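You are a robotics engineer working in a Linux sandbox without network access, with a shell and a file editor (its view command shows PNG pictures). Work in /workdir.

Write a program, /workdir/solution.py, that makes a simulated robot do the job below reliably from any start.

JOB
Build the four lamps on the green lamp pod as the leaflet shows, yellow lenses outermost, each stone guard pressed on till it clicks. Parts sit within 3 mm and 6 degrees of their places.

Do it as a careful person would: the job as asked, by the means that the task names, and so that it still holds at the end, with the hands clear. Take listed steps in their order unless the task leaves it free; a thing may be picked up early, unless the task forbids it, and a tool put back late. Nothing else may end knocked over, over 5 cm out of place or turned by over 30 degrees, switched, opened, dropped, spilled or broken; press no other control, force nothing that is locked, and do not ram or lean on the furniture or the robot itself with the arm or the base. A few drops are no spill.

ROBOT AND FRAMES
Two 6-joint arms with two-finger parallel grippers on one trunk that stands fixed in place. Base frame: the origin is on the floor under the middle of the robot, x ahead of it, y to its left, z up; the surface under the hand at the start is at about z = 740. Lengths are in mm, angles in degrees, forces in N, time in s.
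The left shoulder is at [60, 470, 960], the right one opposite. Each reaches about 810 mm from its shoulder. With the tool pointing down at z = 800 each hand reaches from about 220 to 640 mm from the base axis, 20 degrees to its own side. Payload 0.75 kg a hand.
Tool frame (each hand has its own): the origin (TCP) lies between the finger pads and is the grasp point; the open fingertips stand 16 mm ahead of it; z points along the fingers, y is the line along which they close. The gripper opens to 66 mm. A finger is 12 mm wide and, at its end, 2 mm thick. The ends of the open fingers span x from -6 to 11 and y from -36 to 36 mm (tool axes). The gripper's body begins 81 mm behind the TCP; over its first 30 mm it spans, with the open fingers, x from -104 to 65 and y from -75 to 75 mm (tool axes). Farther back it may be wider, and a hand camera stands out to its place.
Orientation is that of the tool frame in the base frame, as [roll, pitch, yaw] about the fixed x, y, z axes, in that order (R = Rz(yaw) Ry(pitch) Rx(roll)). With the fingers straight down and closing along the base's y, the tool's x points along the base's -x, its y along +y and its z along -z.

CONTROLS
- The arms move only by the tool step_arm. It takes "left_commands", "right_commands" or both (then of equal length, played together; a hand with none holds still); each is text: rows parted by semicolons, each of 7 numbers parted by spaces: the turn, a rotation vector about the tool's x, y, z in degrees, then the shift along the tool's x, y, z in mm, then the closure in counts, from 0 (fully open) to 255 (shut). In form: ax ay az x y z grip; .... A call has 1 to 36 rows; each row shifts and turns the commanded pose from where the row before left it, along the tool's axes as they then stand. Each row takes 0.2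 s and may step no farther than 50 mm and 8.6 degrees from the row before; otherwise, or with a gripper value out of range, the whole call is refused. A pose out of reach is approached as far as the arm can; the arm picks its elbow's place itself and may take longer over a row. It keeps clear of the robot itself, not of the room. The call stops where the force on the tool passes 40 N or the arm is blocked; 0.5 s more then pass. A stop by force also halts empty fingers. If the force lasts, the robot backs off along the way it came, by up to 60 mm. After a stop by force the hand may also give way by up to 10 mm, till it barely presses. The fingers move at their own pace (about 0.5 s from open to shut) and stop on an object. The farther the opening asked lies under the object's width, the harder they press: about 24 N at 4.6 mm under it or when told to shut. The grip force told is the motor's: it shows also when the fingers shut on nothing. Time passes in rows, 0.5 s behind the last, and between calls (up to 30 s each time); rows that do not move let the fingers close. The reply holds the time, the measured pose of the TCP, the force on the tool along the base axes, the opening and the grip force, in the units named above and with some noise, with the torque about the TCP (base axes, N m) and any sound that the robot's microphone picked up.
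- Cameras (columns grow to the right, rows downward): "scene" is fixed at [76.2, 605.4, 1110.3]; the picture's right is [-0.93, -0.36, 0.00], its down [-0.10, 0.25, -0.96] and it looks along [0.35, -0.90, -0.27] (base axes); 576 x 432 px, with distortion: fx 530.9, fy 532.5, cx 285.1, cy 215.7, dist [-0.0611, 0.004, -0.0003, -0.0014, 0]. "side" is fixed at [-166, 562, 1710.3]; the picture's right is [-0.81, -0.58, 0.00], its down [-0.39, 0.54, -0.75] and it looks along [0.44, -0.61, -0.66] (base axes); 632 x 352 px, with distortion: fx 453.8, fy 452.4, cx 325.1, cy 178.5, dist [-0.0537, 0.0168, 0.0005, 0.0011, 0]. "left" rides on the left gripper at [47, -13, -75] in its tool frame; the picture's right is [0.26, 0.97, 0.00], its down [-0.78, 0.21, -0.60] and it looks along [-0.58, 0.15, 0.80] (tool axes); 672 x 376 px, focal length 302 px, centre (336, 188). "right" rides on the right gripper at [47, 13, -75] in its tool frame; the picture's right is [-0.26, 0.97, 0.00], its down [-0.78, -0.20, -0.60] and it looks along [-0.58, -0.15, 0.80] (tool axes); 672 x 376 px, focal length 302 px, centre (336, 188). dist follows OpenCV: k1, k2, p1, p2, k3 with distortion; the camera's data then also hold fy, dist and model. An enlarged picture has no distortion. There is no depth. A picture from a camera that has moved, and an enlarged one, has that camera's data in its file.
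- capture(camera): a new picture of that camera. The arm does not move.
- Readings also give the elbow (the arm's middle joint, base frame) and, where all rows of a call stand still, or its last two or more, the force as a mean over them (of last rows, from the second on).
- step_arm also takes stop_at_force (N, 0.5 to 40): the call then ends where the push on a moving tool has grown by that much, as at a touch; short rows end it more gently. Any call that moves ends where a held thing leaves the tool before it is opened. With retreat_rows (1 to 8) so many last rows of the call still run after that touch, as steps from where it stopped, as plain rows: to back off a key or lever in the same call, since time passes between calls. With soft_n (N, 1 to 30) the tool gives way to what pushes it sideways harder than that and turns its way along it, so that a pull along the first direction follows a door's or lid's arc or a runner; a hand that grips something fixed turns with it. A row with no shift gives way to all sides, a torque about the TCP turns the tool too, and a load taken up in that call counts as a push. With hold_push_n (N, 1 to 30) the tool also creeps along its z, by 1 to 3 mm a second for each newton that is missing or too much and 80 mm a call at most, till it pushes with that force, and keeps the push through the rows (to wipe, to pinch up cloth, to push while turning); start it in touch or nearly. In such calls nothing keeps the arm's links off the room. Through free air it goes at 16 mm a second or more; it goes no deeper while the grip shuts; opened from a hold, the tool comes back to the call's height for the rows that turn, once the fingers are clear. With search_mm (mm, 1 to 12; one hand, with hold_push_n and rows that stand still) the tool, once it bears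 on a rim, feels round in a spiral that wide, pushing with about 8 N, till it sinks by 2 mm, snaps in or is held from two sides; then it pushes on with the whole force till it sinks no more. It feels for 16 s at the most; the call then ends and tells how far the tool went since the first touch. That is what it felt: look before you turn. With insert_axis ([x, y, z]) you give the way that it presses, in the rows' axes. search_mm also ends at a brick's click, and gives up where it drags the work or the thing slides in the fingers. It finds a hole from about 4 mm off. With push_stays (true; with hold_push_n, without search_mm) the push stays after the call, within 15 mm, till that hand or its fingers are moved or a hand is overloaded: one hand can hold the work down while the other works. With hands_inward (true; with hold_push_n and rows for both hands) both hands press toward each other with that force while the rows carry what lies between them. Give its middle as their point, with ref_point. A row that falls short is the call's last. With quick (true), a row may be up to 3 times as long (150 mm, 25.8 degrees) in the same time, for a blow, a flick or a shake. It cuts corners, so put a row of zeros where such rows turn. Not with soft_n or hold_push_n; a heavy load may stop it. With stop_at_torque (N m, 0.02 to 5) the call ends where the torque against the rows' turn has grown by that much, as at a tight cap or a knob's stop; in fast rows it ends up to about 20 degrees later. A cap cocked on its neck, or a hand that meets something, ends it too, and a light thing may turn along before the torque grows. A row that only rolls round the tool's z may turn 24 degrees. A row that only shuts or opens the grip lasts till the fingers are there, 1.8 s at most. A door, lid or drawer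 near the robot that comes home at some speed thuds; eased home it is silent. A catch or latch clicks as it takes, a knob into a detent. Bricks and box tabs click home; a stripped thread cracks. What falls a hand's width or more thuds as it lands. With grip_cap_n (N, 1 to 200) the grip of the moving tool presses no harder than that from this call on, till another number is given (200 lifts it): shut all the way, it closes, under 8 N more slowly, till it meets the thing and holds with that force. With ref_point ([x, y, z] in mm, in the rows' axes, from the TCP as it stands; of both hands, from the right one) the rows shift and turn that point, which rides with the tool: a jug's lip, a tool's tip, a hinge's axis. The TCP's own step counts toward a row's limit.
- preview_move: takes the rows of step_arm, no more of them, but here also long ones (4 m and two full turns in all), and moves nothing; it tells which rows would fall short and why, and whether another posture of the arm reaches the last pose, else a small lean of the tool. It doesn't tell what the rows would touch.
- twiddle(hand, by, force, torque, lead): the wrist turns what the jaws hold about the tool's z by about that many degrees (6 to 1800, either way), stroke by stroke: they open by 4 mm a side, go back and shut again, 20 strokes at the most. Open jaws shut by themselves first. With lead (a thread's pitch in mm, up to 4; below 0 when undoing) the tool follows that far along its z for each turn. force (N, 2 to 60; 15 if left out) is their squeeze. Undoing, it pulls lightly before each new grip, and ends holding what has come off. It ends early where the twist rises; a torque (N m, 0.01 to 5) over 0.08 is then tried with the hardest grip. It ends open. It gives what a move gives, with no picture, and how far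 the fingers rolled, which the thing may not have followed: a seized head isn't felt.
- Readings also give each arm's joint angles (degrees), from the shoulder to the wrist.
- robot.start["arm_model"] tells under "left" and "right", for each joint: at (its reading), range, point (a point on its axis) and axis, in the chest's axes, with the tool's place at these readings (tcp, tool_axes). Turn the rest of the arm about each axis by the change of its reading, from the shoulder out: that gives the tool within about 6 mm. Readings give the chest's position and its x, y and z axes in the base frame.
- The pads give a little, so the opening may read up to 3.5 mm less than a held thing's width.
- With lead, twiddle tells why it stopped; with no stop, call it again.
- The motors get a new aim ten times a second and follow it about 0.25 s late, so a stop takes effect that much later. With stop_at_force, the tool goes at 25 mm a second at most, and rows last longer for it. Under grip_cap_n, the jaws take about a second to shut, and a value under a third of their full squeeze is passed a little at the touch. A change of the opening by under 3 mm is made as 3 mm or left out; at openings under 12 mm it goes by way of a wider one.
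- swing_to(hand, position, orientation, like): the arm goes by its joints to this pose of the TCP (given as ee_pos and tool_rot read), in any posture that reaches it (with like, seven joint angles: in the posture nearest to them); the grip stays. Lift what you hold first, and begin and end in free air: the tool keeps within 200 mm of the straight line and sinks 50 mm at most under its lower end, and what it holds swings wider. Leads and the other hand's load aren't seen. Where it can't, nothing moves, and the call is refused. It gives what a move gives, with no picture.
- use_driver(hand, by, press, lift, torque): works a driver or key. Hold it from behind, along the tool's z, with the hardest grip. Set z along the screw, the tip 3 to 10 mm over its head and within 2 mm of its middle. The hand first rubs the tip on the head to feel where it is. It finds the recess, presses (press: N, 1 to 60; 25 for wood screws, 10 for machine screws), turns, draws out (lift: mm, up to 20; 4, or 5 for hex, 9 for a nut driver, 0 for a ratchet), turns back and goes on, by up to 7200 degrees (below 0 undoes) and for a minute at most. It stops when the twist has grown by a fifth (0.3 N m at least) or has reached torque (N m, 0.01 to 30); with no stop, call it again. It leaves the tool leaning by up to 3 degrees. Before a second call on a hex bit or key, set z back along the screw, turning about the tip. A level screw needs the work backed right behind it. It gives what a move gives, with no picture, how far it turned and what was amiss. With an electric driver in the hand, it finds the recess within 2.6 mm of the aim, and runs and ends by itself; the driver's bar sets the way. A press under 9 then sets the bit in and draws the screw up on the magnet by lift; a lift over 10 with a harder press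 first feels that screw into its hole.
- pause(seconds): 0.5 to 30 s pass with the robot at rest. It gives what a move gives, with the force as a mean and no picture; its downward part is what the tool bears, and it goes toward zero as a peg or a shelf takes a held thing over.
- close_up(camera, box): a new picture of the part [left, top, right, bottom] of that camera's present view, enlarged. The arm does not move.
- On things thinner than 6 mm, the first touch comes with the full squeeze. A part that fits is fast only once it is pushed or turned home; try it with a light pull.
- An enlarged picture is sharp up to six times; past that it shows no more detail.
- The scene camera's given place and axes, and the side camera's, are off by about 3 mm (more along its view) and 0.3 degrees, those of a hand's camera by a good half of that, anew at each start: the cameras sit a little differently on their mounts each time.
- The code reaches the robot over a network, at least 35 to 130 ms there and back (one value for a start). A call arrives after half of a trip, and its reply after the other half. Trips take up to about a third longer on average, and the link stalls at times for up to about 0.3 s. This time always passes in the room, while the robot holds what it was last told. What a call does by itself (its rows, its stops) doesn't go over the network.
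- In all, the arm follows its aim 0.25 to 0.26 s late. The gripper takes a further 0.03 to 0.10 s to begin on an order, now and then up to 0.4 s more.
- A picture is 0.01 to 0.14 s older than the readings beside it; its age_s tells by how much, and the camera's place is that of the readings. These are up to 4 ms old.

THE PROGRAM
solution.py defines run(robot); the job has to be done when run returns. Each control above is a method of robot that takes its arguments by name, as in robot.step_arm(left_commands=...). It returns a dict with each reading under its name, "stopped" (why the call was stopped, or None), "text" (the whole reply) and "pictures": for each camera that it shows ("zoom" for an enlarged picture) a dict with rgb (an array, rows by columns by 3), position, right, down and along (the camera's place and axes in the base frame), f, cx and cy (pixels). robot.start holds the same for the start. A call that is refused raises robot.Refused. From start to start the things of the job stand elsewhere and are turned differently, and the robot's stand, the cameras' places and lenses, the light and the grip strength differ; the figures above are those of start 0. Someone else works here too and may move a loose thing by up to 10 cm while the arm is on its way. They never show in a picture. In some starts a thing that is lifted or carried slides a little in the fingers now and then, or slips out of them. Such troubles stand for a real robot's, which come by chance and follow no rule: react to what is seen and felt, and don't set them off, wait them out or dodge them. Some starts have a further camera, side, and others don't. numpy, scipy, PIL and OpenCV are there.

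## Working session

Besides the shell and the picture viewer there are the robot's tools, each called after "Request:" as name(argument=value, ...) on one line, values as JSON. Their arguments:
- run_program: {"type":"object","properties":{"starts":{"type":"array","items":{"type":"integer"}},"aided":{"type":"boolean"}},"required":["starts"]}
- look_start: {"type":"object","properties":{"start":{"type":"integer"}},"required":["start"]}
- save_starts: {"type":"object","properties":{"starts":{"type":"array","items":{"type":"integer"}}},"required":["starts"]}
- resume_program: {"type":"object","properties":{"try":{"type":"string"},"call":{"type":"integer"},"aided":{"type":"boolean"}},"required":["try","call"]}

Start 0 reads:
time: 0.0
left_ee_pos: [351.6, -6.1, 949.2]
left_tool_rot: [178.8, -0.8, 179.6]
left_force: [0.3, -0.7, 0.3]
left_wrist_torque: [0.05, 0.0, 0.01]
left_width: 65.9
left_grasp_force: 0.2
left_joint angles: [58.5, 49.2, 0.0, 33.6, 0.0, 98.7, 58.1]
left_elbow: [198.8, 243.0, 1111.0]
right_ee_pos: [375.4, -331.7, 1074.6]
right_tool_rot: [-179.6, -0.8, -179.8]
right_force: [-0.4, -0.3, 0.8]
right_wrist_torque: [-0.03, 0.0, 0.01]
right_width: 65.9
right_grasp_force: 0.1
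right_joint angles: [23.7, -2.3, 0.0, 90.0, -0.1, 93.3, 23.5]
right_elbow: [104.1, -451.0, 1262.0]
chest position: [0.1, 0.0, 960.1]
chest axes: [[1.0, 0.0004, 0.0], [-0.0004, 1.0, 0.0], [0.0, 0.0, 1.0]]
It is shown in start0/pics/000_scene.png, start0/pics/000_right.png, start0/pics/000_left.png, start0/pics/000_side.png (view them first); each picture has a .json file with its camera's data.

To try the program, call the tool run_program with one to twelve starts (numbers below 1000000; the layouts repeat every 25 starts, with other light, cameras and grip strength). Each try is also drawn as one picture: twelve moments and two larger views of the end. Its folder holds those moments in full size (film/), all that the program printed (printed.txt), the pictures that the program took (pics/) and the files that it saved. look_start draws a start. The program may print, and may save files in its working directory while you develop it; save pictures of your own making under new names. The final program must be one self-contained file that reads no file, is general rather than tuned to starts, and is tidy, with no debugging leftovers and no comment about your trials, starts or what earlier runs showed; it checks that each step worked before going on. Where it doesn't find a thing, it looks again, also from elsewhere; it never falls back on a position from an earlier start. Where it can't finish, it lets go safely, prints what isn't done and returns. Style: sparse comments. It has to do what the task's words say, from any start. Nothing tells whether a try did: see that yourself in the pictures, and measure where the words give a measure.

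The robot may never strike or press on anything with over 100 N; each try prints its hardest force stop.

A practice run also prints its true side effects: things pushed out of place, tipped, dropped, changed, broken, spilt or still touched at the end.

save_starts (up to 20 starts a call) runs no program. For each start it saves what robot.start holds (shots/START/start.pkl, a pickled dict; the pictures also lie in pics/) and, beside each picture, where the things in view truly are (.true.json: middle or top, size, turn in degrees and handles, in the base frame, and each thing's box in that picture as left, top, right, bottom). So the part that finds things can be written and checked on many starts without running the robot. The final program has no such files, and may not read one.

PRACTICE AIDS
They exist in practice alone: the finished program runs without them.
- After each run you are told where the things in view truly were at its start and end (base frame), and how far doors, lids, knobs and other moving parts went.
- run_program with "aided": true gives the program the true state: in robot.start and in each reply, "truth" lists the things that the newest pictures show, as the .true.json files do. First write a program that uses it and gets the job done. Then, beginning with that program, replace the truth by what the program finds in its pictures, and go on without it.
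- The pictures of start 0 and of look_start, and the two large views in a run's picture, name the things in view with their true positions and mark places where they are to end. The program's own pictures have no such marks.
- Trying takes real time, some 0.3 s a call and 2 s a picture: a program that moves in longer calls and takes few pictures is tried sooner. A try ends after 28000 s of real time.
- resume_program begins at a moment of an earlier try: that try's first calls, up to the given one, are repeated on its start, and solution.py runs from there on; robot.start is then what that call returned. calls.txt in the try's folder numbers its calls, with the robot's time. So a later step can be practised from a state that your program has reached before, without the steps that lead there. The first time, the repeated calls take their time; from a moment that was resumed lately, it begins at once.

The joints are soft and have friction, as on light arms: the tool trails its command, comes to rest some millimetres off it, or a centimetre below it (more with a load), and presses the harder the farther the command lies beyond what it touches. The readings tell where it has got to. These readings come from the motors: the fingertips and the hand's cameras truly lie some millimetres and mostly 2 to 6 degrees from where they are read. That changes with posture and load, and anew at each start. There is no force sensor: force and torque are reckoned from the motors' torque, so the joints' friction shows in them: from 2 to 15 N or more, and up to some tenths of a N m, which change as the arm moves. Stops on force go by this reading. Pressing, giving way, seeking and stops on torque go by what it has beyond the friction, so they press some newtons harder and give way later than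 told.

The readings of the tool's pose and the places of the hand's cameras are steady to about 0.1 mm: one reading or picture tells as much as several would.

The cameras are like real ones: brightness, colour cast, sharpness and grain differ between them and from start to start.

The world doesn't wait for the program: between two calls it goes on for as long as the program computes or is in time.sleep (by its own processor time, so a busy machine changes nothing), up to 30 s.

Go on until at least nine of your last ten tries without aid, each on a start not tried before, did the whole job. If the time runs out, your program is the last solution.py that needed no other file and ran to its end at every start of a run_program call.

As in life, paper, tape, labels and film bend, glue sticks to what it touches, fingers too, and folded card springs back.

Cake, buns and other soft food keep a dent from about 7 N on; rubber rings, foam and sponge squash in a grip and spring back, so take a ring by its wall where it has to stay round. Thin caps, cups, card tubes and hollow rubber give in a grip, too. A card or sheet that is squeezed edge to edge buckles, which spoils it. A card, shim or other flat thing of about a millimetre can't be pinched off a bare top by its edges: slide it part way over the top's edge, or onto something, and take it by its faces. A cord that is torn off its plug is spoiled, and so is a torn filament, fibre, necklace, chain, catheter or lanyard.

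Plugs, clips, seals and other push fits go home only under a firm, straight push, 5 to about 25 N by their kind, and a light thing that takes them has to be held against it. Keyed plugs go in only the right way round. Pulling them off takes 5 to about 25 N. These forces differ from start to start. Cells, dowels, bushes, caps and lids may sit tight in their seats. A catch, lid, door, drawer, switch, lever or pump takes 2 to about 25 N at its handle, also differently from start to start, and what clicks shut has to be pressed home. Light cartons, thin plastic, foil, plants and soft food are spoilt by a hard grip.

```bash
cd /workdir; ls -laR . | head -60; cat start0/pics/*.json; nproc; free -g
```

```text
.:
total 16
drwxr-xr-x  4 agent agent 4096 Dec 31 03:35 .
drwxr-xr-x 22 root  root  4096 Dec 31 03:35 ..
drwxr-xr-x  2 agent agent 4096 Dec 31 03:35 pics
drwxr-xr-x  3 agent agent 4096 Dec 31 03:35 start0

./pics:
total 8
drwxr-xr-x 2 agent agent 4096 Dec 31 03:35 .
drwxr-xr-x 4 agent agent 4096 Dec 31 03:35 ..

./start0:
total 12
drwxr-xr-x 3 agent agent 4096 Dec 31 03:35 .
drwxr-xr-x 4 agent agent 4096 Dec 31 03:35 ..
drwxr-xr-x 2 agent agent 4096 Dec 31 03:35 pics

./start0/pics:
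total 1428
drwxr-xr-x 2 agent agent   4096 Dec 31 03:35 .
drwxr-xr-x 3 agent agent   4096 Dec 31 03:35 ..
-rw-r--r-- 1 agent agent    195 Jan  1  1970 000_left.json
-rw-r--r-- 1 agent agent 349717 Jan  1  1970 000_left.png
-rw-r--r-- 1 agent agent    195 Jan  1  1970 000_right.json
-rw-r--r-- 1 agent agent 364741 Jan  1  1970 000_right.png
-rw-r--r-- 1 agent agent    274 Jan  1  1970 000_scene.json
-rw-r--r-- 1 agent agent 397366 Jan  1  1970 000_scene.png
-rw-r--r-- 1 agent agent    276 Jan  1  1970 000_side.json
-rw-r--r-- 1 agent agent 315337 Jan  1  1970 000_side.png
{"position": [305.3, -20.3, 1025.6], "right": [-0.2497, 0.9681, 0.0235], "down": [0.7849, 0.1882, 0.5902], "along": [0.567, 0.1658, -0.8069], "f": 301.5, "cx": 336.0, "cy": 188.0, "age_s": 0.098}{"position": [329.6, -319.2, 1150.4], "right": [0.2522, 0.9677, -0.012], "down": [0.7856, -0.1975, 0.5864], "along": [0.565, -0.1573, -0.81], "f": 301.5, "cx": 336.0, "cy": 188.0, "age_s": 0.081}{"position": [76.2, 605.4, 1110.3], "right": [-0.9331, -0.3596, 0.0], "down": [-0.0964, 0.2502, -0.9634], "along": [0.3464, -0.8989, -0.2682], "f": 530.9, "cx": 285.1, "cy": 215.7, "fy": 532.5, "dist": [-0.0611, 0.004, -0.0003, -0.0014, 0], "model": "radial", "age_s": 0.07}{"position": [-166.0, 562.0, 1710.3], "right": [-0.8124, -0.5831, 0.0], "down": [-0.3856, 0.5372, -0.7501], "along": [0.4374, -0.6094, -0.6613], "f": 453.8, "cx": 325.1, "cy": 178.5, "fy": 452.4, "dist": [-0.0537, 0.0168, 0.0005, 0.0011, 0], "model": "radial", "age_s": 0.093}2
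               total        used        free      shared  buff/cache   available
Mem:               3           0           3           0           0           3
Swap:              0           0           0
```

View /workdir/start0/pics/000_scene.png

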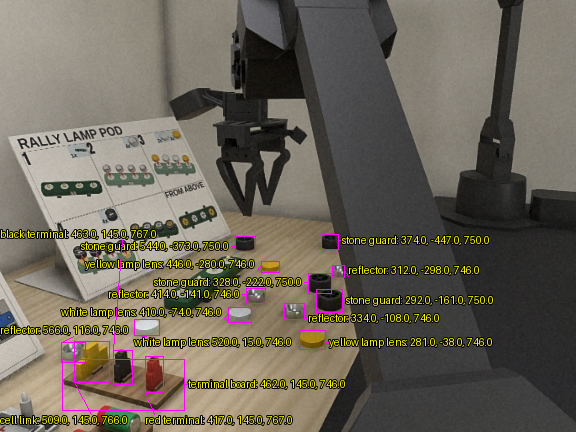

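View /workdir/start0/pics/000_right.png

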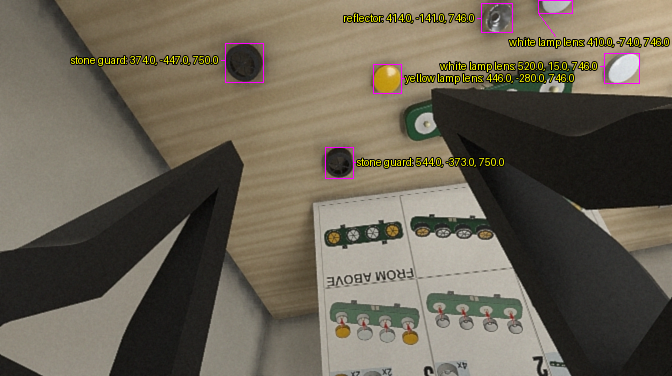

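View /workdir/start0/pics/000_left.png

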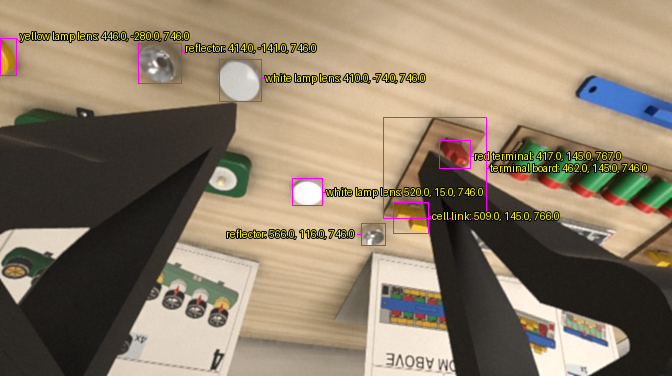

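View /workdir/start0/pics/000_side.png

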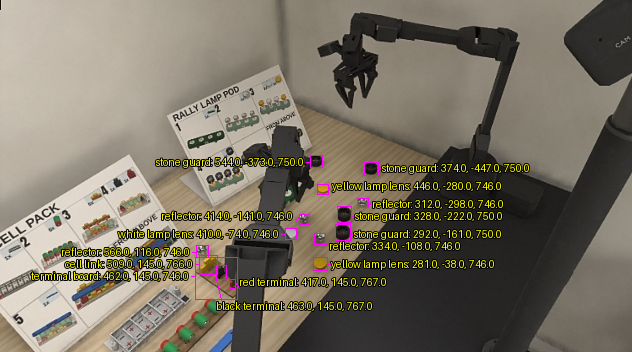

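Request:
save_starts(starts=[0,1,2,3,4,5,6,7,8,9,10,11])

```text
shots/0: start.pkl, pics/000_scene.true.json, pics/000_right.true.json, pics/000_left.true.json, pics/000_side.true.json
shots/1: start.pkl, pics/000_scene.true.json, pics/000_right.true.json, pics/000_left.true.json, pics/000_side.true.json
shots/2: start.pkl, pics/000_scene.true.json, pics/000_right.true.json, pics/000_left.true.json, pics/000_side.true.json
shots/3: start.pkl, pics/000_scene.true.json, pics/000_right.true.json, pics/000_left.true.json, pics/000_side.true.json
shots/4: start.pkl, pics/000_scene.true.json, pics/000_right.true.json, pics/000_left.true.json, pics/000_side.true.json
shots/5: start.pkl, pics/000_scene.true.json, pics/000_right.true.json, pics/000_left.true.json, pics/000_side.true.json
shots/6: start.pkl, pics/000_scene.true.json, pics/000_right.true.json, pics/000_left.true.json, pics/000_side.true.json
shots/7: start.pkl, pics/000_scene.true.json, pics/000_right.true.json, pics/000_left.true.json, pics/000_side.true.json
shots/8: start.pkl, pics/000_scene.true.json, pics/000_right.true.json, pics/000_left.true.json, pics/000_side.true.json
shots/9: start.pkl, pics/000_scene.true.json, pics/000_right.true.json, pics/000_left.true.json, pics/000_side.true.json
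shots/10: start.pkl, pics/000_scene.true.json, pics/000_right.true.json, pics/000_left.true.json, pics/000_side.true.json
shots/11: start.pkl, pics/000_scene.true.json, pics/000_right.true.json, pics/000_left.true.json, pics/000_side.true.json
```

Request:
look_start(start=1)

```text
time: 0.0
left_ee_pos: [352.3, 20.4, 994.0]
left_tool_rot: [178.8, -0.7, 179.8]
left_force: [1.5, -0.3, 0.0]
left_wrist_torque: [0.0, 0.0, 0.01]
left_width: 66.1
left_grasp_force: 0.0
left_joint angles: [57.0, 42.1, 0.0, 38.1, 0.0, 101.2, 56.7]
left_elbow: [194.1, 264.1, 1141.9]
right_ee_pos: [369.2, -337.6, 1070.9]
right_tool_rot: [-179.6, -1.0, 180.0]
right_force: [0.3, 0.6, 0.0]
right_wrist_torque: [-0.02, -0.02, -0.01]
right_width: 66.1
right_grasp_force: 0.0
right_joint angles: [23.1, -3.6, 0.0, 92.2, 0.1, 92.6, 23.1]
right_elbow: [96.9, -454.0, 1263.2]
chest position: [0.1, -0.1, 960.2]
chest axes: [[1.0, 0.0, 0.0], [0.0, 1.0, 0.0], [0.0, 0.0, 1.0]]
pictures: runs/002_start1/pics/000_scene.png, runs/002_start1/pics/000_right.png, runs/002_start1/pics/000_left.png, runs/002_start1/pics/000_side.png
```

```bash
cd /workdir; ls -R shots/0 runs; cat shots/0/pics/000_side.true.json; echo; cat shots/0/pics/000_scene.true.json; python3 -c "
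import pickle
d=pickle.load(open('shots/0/start.pkl','rb'))
for k,v in d.items():
    if k=='pictures':
        for c,p in v.items(): print(c,{a:(b if a!='rgb' else b.shape) for a,b in p.items()})
    else: print(k,':',v)
"; python3 -c "import cv2,scipy,numpy,sys;print(cv2.__version__,scipy.__version__,numpy.__version__,sys.version)"; pip list 2>/dev/null
```

```text
runs:
002_start1

runs/002_start1:
pics

runs/002_start1/pics:
000_left.json
000_left.png
000_right.json
000_right.png
000_scene.json
000_scene.png
000_side.json
000_side.png

shots/0:
pics
start.pkl

shots/0/pics:
000_left.json
000_left.png
000_left.true.json
000_right.json
000_right.png
000_right.true.json
000_scene.json
000_scene.png
000_scene.true.json
000_side.json
000_side.png
000_side.true.json
{"time_s": 0.0, "things": [{"name": "reflector", "centre": [334.0, -108.0, 746.0], "size": [30.0, 30.0, 13.0], "yaw": -87.0, "tilt": 0, "foot_top_z": [740.0, 753.0], "box": [314, 233, 325, 244]}, {"name": "yellow lamp lens", "centre": [446.0, -280.0, 746.0], "size": [35.0, 35.0, 11.0], "yaw": 95.0, "tilt": 0, "foot_top_z": [740.0, 751.0], "box": [317, 184, 328, 194]}, {"name": "reflector", "centre": [566.0, 116.0, 746.0], "size": [30.0, 30.0, 13.0], "yaw": -74.0, "tilt": 0, "foot_top_z": [740.0, 753.0], "box": [196, 245, 208, 257]}, {"name": "white lamp lens", "centre": [520.0, 15.0, 746.0], "size": [35.0, 35.0, 11.0], "yaw": -176.0, "tilt": 0, "foot_top_z": [740.0, 751.0]}, {"name": "reflector", "centre": [414.0, -141.0, 746.0], "size": [30.0, 30.0, 13.0], "yaw": -99.0, "tilt": 0, "foot_top_z": [740.0, 753.0], "box": [299, 214, 309, 224]}, {"name": "white lamp lens", "centre": [410.0, -74.0, 746.0], "size": [35.0, 35.0, 11.0], "yaw": 150.0, "tilt": 0, "foot_top_z": [740.0, 751.0], "box": [285, 228, 296, 239]},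 {"name": "reflector", "centre": [312.0, -298.0, 746.0], "size": [30.0, 30.0, 13.0], "yaw": 133.0, "tilt": 0, "foot_top_z": [740.0, 753.0], "box": [357, 198, 368, 207]}, {"name": "yellow lamp lens", "centre": [281.0, -38.0, 746.0], "size": [35.0, 35.0, 11.0], "yaw": 173.0, "tilt": 0, "foot_top_z": [740.0, 751.0], "box": [313, 257, 327, 270]}, {"name": "stone guard", "centre": [328.0, -222.0, 750.0], "size": [42.0, 42.0, 21.0], "yaw": -170.0, "tilt": 0, "foot_top_z": [740.0, 761.0], "box": [337, 206, 351, 222]}, {"name": "stone guard", "centre": [544.0, -373.0, 750.0], "size": [42.0, 42.0, 21.0], "yaw": 180.0, "tilt": 0, "foot_top_z": [740.0, 761.0], "box": [310, 155, 322, 167]}, {"name": "stone guard", "centre": [374.0, -447.0, 750.0], "size": [42.0, 42.0, 21.0], "yaw": 115.0, "tilt": 0, "foot_top_z": [740.0, 761.0], "box": [364, 162, 378, 175]}, {"name": "stone guard", "centre": [292.0, -161.0, 750.0], "size": [42.0, 42.0, 21.0], "yaw": -180.0, "tilt": 0, "foot_top_z": [740.0, 761.0], "box": [335, 224, 350, 240]}, {"name": "red terminal", "centre": [417.0, 145.0, 767.0], "size": [23.0, 11.0, 38.0], "yaw": -90.0, "tilt": 0, "foot_top_z": [748.0, 786.0], "box": [229, 279, 235, 288]}, {"name": "black terminal", "centre": [463.0, 145.0, 767.0], "size": [23.0, 11.0, 38.0], "yaw": -90.0, "tilt": 0, "foot_top_z": [748.0, 786.0], "box": [216, 265, 226, 279]}, {"name": "terminal board", "centre": [462.0, 145.0, 746.0], "size": [60.0, 136.0, 12.0], "yaw": -90.0, "tilt": 0, "foot_top_z": [740.0, 752.0], "box": [195, 257, 237, 299]}, {"name": "cell link", "centre": [509.0, 145.0, 766.0], "size": [50.0, 11.0, 36.0], "yaw": -90.0, "tilt": 0, "foot_top_z": [748.0, 784.0], "box": [199, 255, 217, 274]}]}
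{"time_s": 0.0, "things": [{"name": "reflector", "centre": [334.0, -108.0, 746.0], "size": [30.0, 30.0, 13.0], "yaw": -87.0, "tilt": 0, "foot_top_z": [740.0, 753.0], "box": [284, 303, 304, 319]}, {"name": "yellow lamp lens", "centre": [446.0, -280.0, 746.0], "size": [35.0, 35.0, 11.0], "yaw": 95.0, "tilt": 0, "foot_top_z": [740.0, 751.0], "box": [261, 261, 279, 272]}, {"name": "reflector", "centre": [566.0, 116.0, 746.0], "size": [30.0, 30.0, 13.0], "yaw": -74.0, "tilt": 0, "foot_top_z": [740.0, 753.0], "box": [61, 342, 85, 362]}, {"name": "white lamp lens", "centre": [520.0, 15.0, 746.0], "size": [35.0, 35.0, 11.0], "yaw": -176.0, "tilt": 0, "foot_top_z": [740.0, 751.0], "box": [134, 319, 159, 335]}, {"name": "reflector", "centre": [414.0, -141.0, 746.0], "size": [30.0, 30.0, 13.0], "yaw": -99.0, "tilt": 0, "foot_top_z": [740.0, 753.0], "box": [246, 288, 265, 303]}, {"name": "white lamp lens", "centre": [410.0, -74.0, 746.0], "size": [35.0, 35.0, 11.0], "yaw": 150.0, "tilt": 0, "foot_top_z": [740.0, 751.0], "box": [228, 307, 251, 322]}, {"name": "reflector", "centre": [312.0, -298.0, 746.0], "size": [30.0, 30.0, 13.0], "yaw": 133.0, "tilt": 0, "foot_top_z": [740.0, 753.0], "box": [332, 265, 344, 277]}, {"name": "yellow lamp lens", "centre": [281.0, -38.0, 746.0], "size": [35.0, 35.0, 11.0], "yaw": 173.0, "tilt": 0, "foot_top_z": [740.0, 751.0], "box": [299, 330, 325, 349]}, {"name": "stone guard", "centre": [328.0, -222.0, 750.0], "size": [42.0, 42.0, 21.0], "yaw": -170.0, "tilt": 0, "foot_top_z": [740.0, 761.0], "box": [308, 273, 331, 293]}, {"name": "stone guard", "centre": [544.0, -373.0, 750.0], "size": [42.0, 42.0, 21.0], "yaw": 180.0, "tilt": 0, "foot_top_z": [740.0, 761.0], "box": [235, 236, 255, 251]}, {"name": "stone guard", "centre": [374.0, -447.0, 750.0], "size":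 [42.0, 42.0, 21.0], "yaw": 115.0, "tilt": 0, "foot_top_z": [740.0, 761.0], "box": [321, 234, 338, 249]}, {"name": "stone guard", "centre": [292.0, -161.0, 750.0], "size": [42.0, 42.0, 21.0], "yaw": -180.0, "tilt": 0, "foot_top_z": [740.0, 761.0], "box": [316, 289, 342, 312]}, {"name": "red terminal", "centre": [417.0, 145.0, 767.0], "size": [23.0, 11.0, 38.0], "yaw": -90.0, "tilt": 0, "foot_top_z": [748.0, 786.0], "box": [145, 356, 163, 392]}, {"name": "black terminal", "centre": [463.0, 145.0, 767.0], "size": [23.0, 11.0, 38.0], "yaw": -90.0, "tilt": 0, "foot_top_z": [748.0, 786.0], "box": [113, 350, 132, 384]}, {"name": "terminal board", "centre": [462.0, 145.0, 746.0], "size": [60.0, 136.0, 12.0], "yaw": -90.0, "tilt": 0, "foot_top_z": [740.0, 752.0], "box": [62, 359, 184, 410]}, {"name": "cell link", "centre": [509.0, 145.0, 766.0], "size": [50.0, 11.0, 36.0], "yaw": -90.0, "tilt": 0, "foot_top_z": [748.0, 784.0], "box": [74, 341, 109, 382]}]}stopped : None
text : time: 0.0
left_ee_pos: [351.6, -6.1, 949.2]
left_tool_rot: [178.8, -0.8, 179.6]
left_force: [0.3, -0.7, 0.3]
left_wrist_torque: [0.05, 0.0, 0.01]
left_width: 65.9
left_grasp_force: 0.2
left_joint angles: [58.5, 49.2, 0.0, 33.6, 0.0, 98.7, 58.1]
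left_elbow: [198.8, 243.0, 1111.0]
right_ee_pos: [375.4, -331.7, 1074.6]
right_tool_rot: [-179.6, -0.8, -179.8]
right_force: [-0.4, -0.3, 0.8]
right_wrist_torque: [-0.03, 0.0, 0.01]
right_width: 65.9
right_grasp_force: 0.1
right_joint angles: [23.7, -2.3, 0.0, 90.0, -0.1, 93.3, 23.5]
right_elbow: [104.1, -451.0, 1262.0]
chest position: [0.1, 0.0, 960.1]
chest axes: [[1.0, 0.0004, 0.0], [-0.0004, 1.0, 0.0], [0.0, 0.0, 1.0]]
time : 0.0
left_ee_pos : [351.6, -6.1, 949.2]
left_tool_rot : [178.8, -0.8, 179.6]
left_force : [0.3, -0.7, 0.3]
left_wrist_torque : [0.05, 0.0, 0.01]
left_width : 65.9
left_grasp_force : 0.2
left_joint angles : [58.5, 49.2, 0.0, 33.6, 0.0, 98.7, 58.1]
left_elbow : [198.8, 243.0, 1111.0]
right_ee_pos : [375.4, -331.7, 1074.6]
right_tool_rot : [-179.6, -0.8, -179.8]
right_force : [-0.4, -0.3, 0.8]
right_wrist_torque : [-0.03, 0.0, 0.01]
right_width : 65.9
right_grasp_force : 0.1
right_joint angles : [23.7, -2.3, 0.0, 90.0, -0.1, 93.3, 23.5]
right_elbow : [104.1, -451.0, 1262.0]
chest position : [0.1, 0.0, 960.1]
chest axes : [[1.0, 0.0004, 0.0], [-0.0004, 1.0, 0.0], [0.0, 0.0, 1.0]]
scene {'position': array([  76.2,  605.4, 1110.3]), 'right': array([-0.9331, -0.3596,  0.    ]), 'down': array([-0.0964,  0.2502, -0.9634]), 'along': array([ 0.3464, -0.8989, -0.2682]), 'f': 530.9, 'cx': 285.1, 'cy': 215.7, 'fy': 532.5, 'dist': array([-0.0611,  0.004 , -0.0003, -0.0014,  0.    ]), 'model': 'radial', 'age_s': 0.07, 'rgb': (432, 576, 3)}
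right {'position': array([ 329.6, -319.2, 1150.4]), 'right': array([ 0.2522,  0.9677, -0.012 ]), 'down': array([ 0.7856, -0.1975,  0.5864]), 'along': array([ 0.565 , -0.1573, -0.81  ]), 'f': 301.5, 'cx': 336.0, 'cy': 188.0, 'age_s': 0.081, 'rgb': (376, 672, 3)}
left {'position': array([ 305.3,  -20.3, 1025.6]), 'right': array([-0.2497,  0.9681,  0.0235]), 'down': array([0.7849, 0.1882, 0.5902]), 'along': array([ 0.567 ,  0.1658, -0.8069]), 'f': 301.5, 'cx': 336.0, 'cy': 188.0, 'age_s': 0.098, 'rgb': (376, 672, 3)}
side {'position': array([-166. ,  562. , 1710.3]), 'right': array([-0.8124, -0.5831,  0.    ]), 'down': array([-0.3856,  0.5372, -0.7501]), 'along': array([ 0.4374, -0.6094, -0.6613]), 'f': 453.8, 'cx': 325.1, 'cy': 178.5, 'fy': 452.4, 'dist': array([-0.0537,  0.0168,  0.0005,  0.0011,  0.    ]), 'model': 'radial', 'age_s': 0.093, 'rgb': (352, 632, 3)}
arm_model : {'left': {'at': [58.5, 49.16, 0.0, 33.57, 0.04, 98.71, 58.07], 'range': [[-175.0, 175.0], [-104.0, 70.0], [0.0, 0.0], [2.0, 178.0], [-175.0, 175.0], [-105.0, 126.0], [-175.0, 175.0]], 'point': [[60.0, 470.0, -48.1], [60.0, 470.0, 0.0], [60.0, 470.0, 0.0], [198.9, 243.3, 151.1], [302.6, 74.1, 176.4], [354.4, -10.5, 189.0], [353.0, -8.3, 84.3]], 'axis': [[0.0, 0.0, -1.0], [0.8527, 0.5224, 0.0], [0.0, 0.0, 0.0], [0.8527, 0.5224, 0.0], [-0.5182, 0.8458, -0.1264], [0.8527, 0.5224, -0.0007], [0.0138, -0.0212, 0.9997]], 'slides': [False, False, False, False, False, False, False], 'tcp': [351.7, -6.3, -10.7], 'tool_axes': [[-0.9999, 0.0068, 0.0131], [0.0071, 0.9998, 0.0211], [-0.013, 0.0212, -0.9997]]}, 'right': {'at': [23.71, -2.27, 0.0, 89.95, -0.05, 93.32, 23.47], 'range': [[-175.0, 175.0], [-104.0, 70.0], [0.0, 0.0], [2.0, 178.0], [-175.0, 175.0], [-105.0, 126.0], [-175.0, 175.0]], 'point': [[60.0, -470.0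, -48.0], [60.0, -470.0, 0.0], [60.0, -470.0, 0.0], [103.6, -450.9, 302.1], [286.6, -370.5, 310.2], [378.1, -330.3, 314.3], [376.4, -331.2, 209.5]], 'axis': [[0.0, 0.0, 1.0], [-0.402, 0.9156, 0.0], [0.0, 0.0, 0.0], [-0.402, 0.9156, 0.0], [0.9149, 0.4017, 0.0405], [-0.402, 0.9156, -0.0009], [-0.0156, -0.0078, -0.9998]], 'slides': [False, False, False, False, False, False, False], 'tcp': [375.0, -331.9, 114.6], 'tool_axes': [[-0.9999, -0.0032, 0.0148], [-0.0033, 1.0, -0.0078], [-0.0148, -0.0078, -0.9999]]}}
4.12.0 1.16.1 2.3.5 3.13.15 (main, Aug  5 2026, 12:25:43) [GCC 15.3.0]
```

Request:
save_starts(starts=[12,13,14,15,16,17,18,19,20,21,22,23,24])

```text
shots/12: start.pkl, pics/000_scene.true.json, pics/000_right.true.json, pics/000_left.true.json, pics/000_side.true.json
shots/13: start.pkl, pics/000_scene.true.json, pics/000_right.true.json, pics/000_left.true.json, pics/000_side.true.json
shots/14: start.pkl, pics/000_scene.true.json, pics/000_right.true.json, pics/000_left.true.json, pics/000_side.true.json
shots/15: start.pkl, pics/000_scene.true.json, pics/000_right.true.json, pics/000_left.true.json, pics/000_side.true.json
shots/16: start.pkl, pics/000_scene.true.json, pics/000_right.true.json, pics/000_left.true.json, pics/000_side.true.json
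shots/17: start.pkl, pics/000_scene.true.json, pics/000_right.true.json, pics/000_left.true.json, pics/000_side.true.json
shots/18: start.pkl, pics/000_scene.true.json, pics/000_right.true.json, pics/000_left.true.json, pics/000_side.true.json
shots/19: start.pkl, pics/000_scene.true.json, pics/000_right.true.json, pics/000_left.true.json, pics/000_side.true.json
shots/20: start.pkl, pics/000_scene.true.json, pics/000_right.true.json, pics/000_left.true.json, pics/000_side.true.json
shots/21: start.pkl, pics/000_scene.true.json, pics/000_right.true.json, pics/000_left.true.json, pics/000_side.true.json
shots/22: start.pkl, pics/000_scene.true.json, pics/000_right.true.json, pics/000_left.true.json, pics/000_side.true.json
shots/23: start.pkl, pics/000_scene.true.json, pics/000_right.true.json, pics/000_left.true.json, pics/000_side.true.json
shots/24: start.pkl, pics/000_scene.true.json, pics/000_right.true.json, pics/000_left.true.json, pics/000_side.true.json
```

```bash
cd /workdir; mkdir -p tmp; cat > tmp/mont.py <<'E'
import pickle,cv2,numpy as np,sys
def tile(ims,cols,w,h):
    rows=(len(ims)+cols-1)//cols
    o=np.zeros((rows*h,cols*w,3),np.uint8)
    for i,im in enumerate(ims):
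        s=min(w/im.shape[1],h/im.shape[0]); im=cv2.resize(im,None,fx=s,fy=s,interpolation=cv2.INTER_AREA if s<1 else cv2.INTER_CUBIC)
        o[i//cols*h:i//cols*h+im.shape[0],i%cols*w:i%cols*w+im.shape[1]]=im[:h,:w]
    return o
if __name__=='__main__':
  for cam in ['scene','side']:
    ims=[]
    for s in range(12):
        d=pickle.load(open(f'shots/{s}/start.pkl','rb'))
        if cam in d['pictures']:
            im=d['pictures'][cam]['rgb'][:,:,::-1].copy(); cv2.putText(im,str(s),(5,25),0,.8,(0,0,255),2); ims.append(im)
    cv2.imwrite(f'tmp/m_{cam}.png',tile(ims,3,600,432 if cam=='scene' else 352))
E
python3 tmp/mont.py
```

```text
(no output)
```

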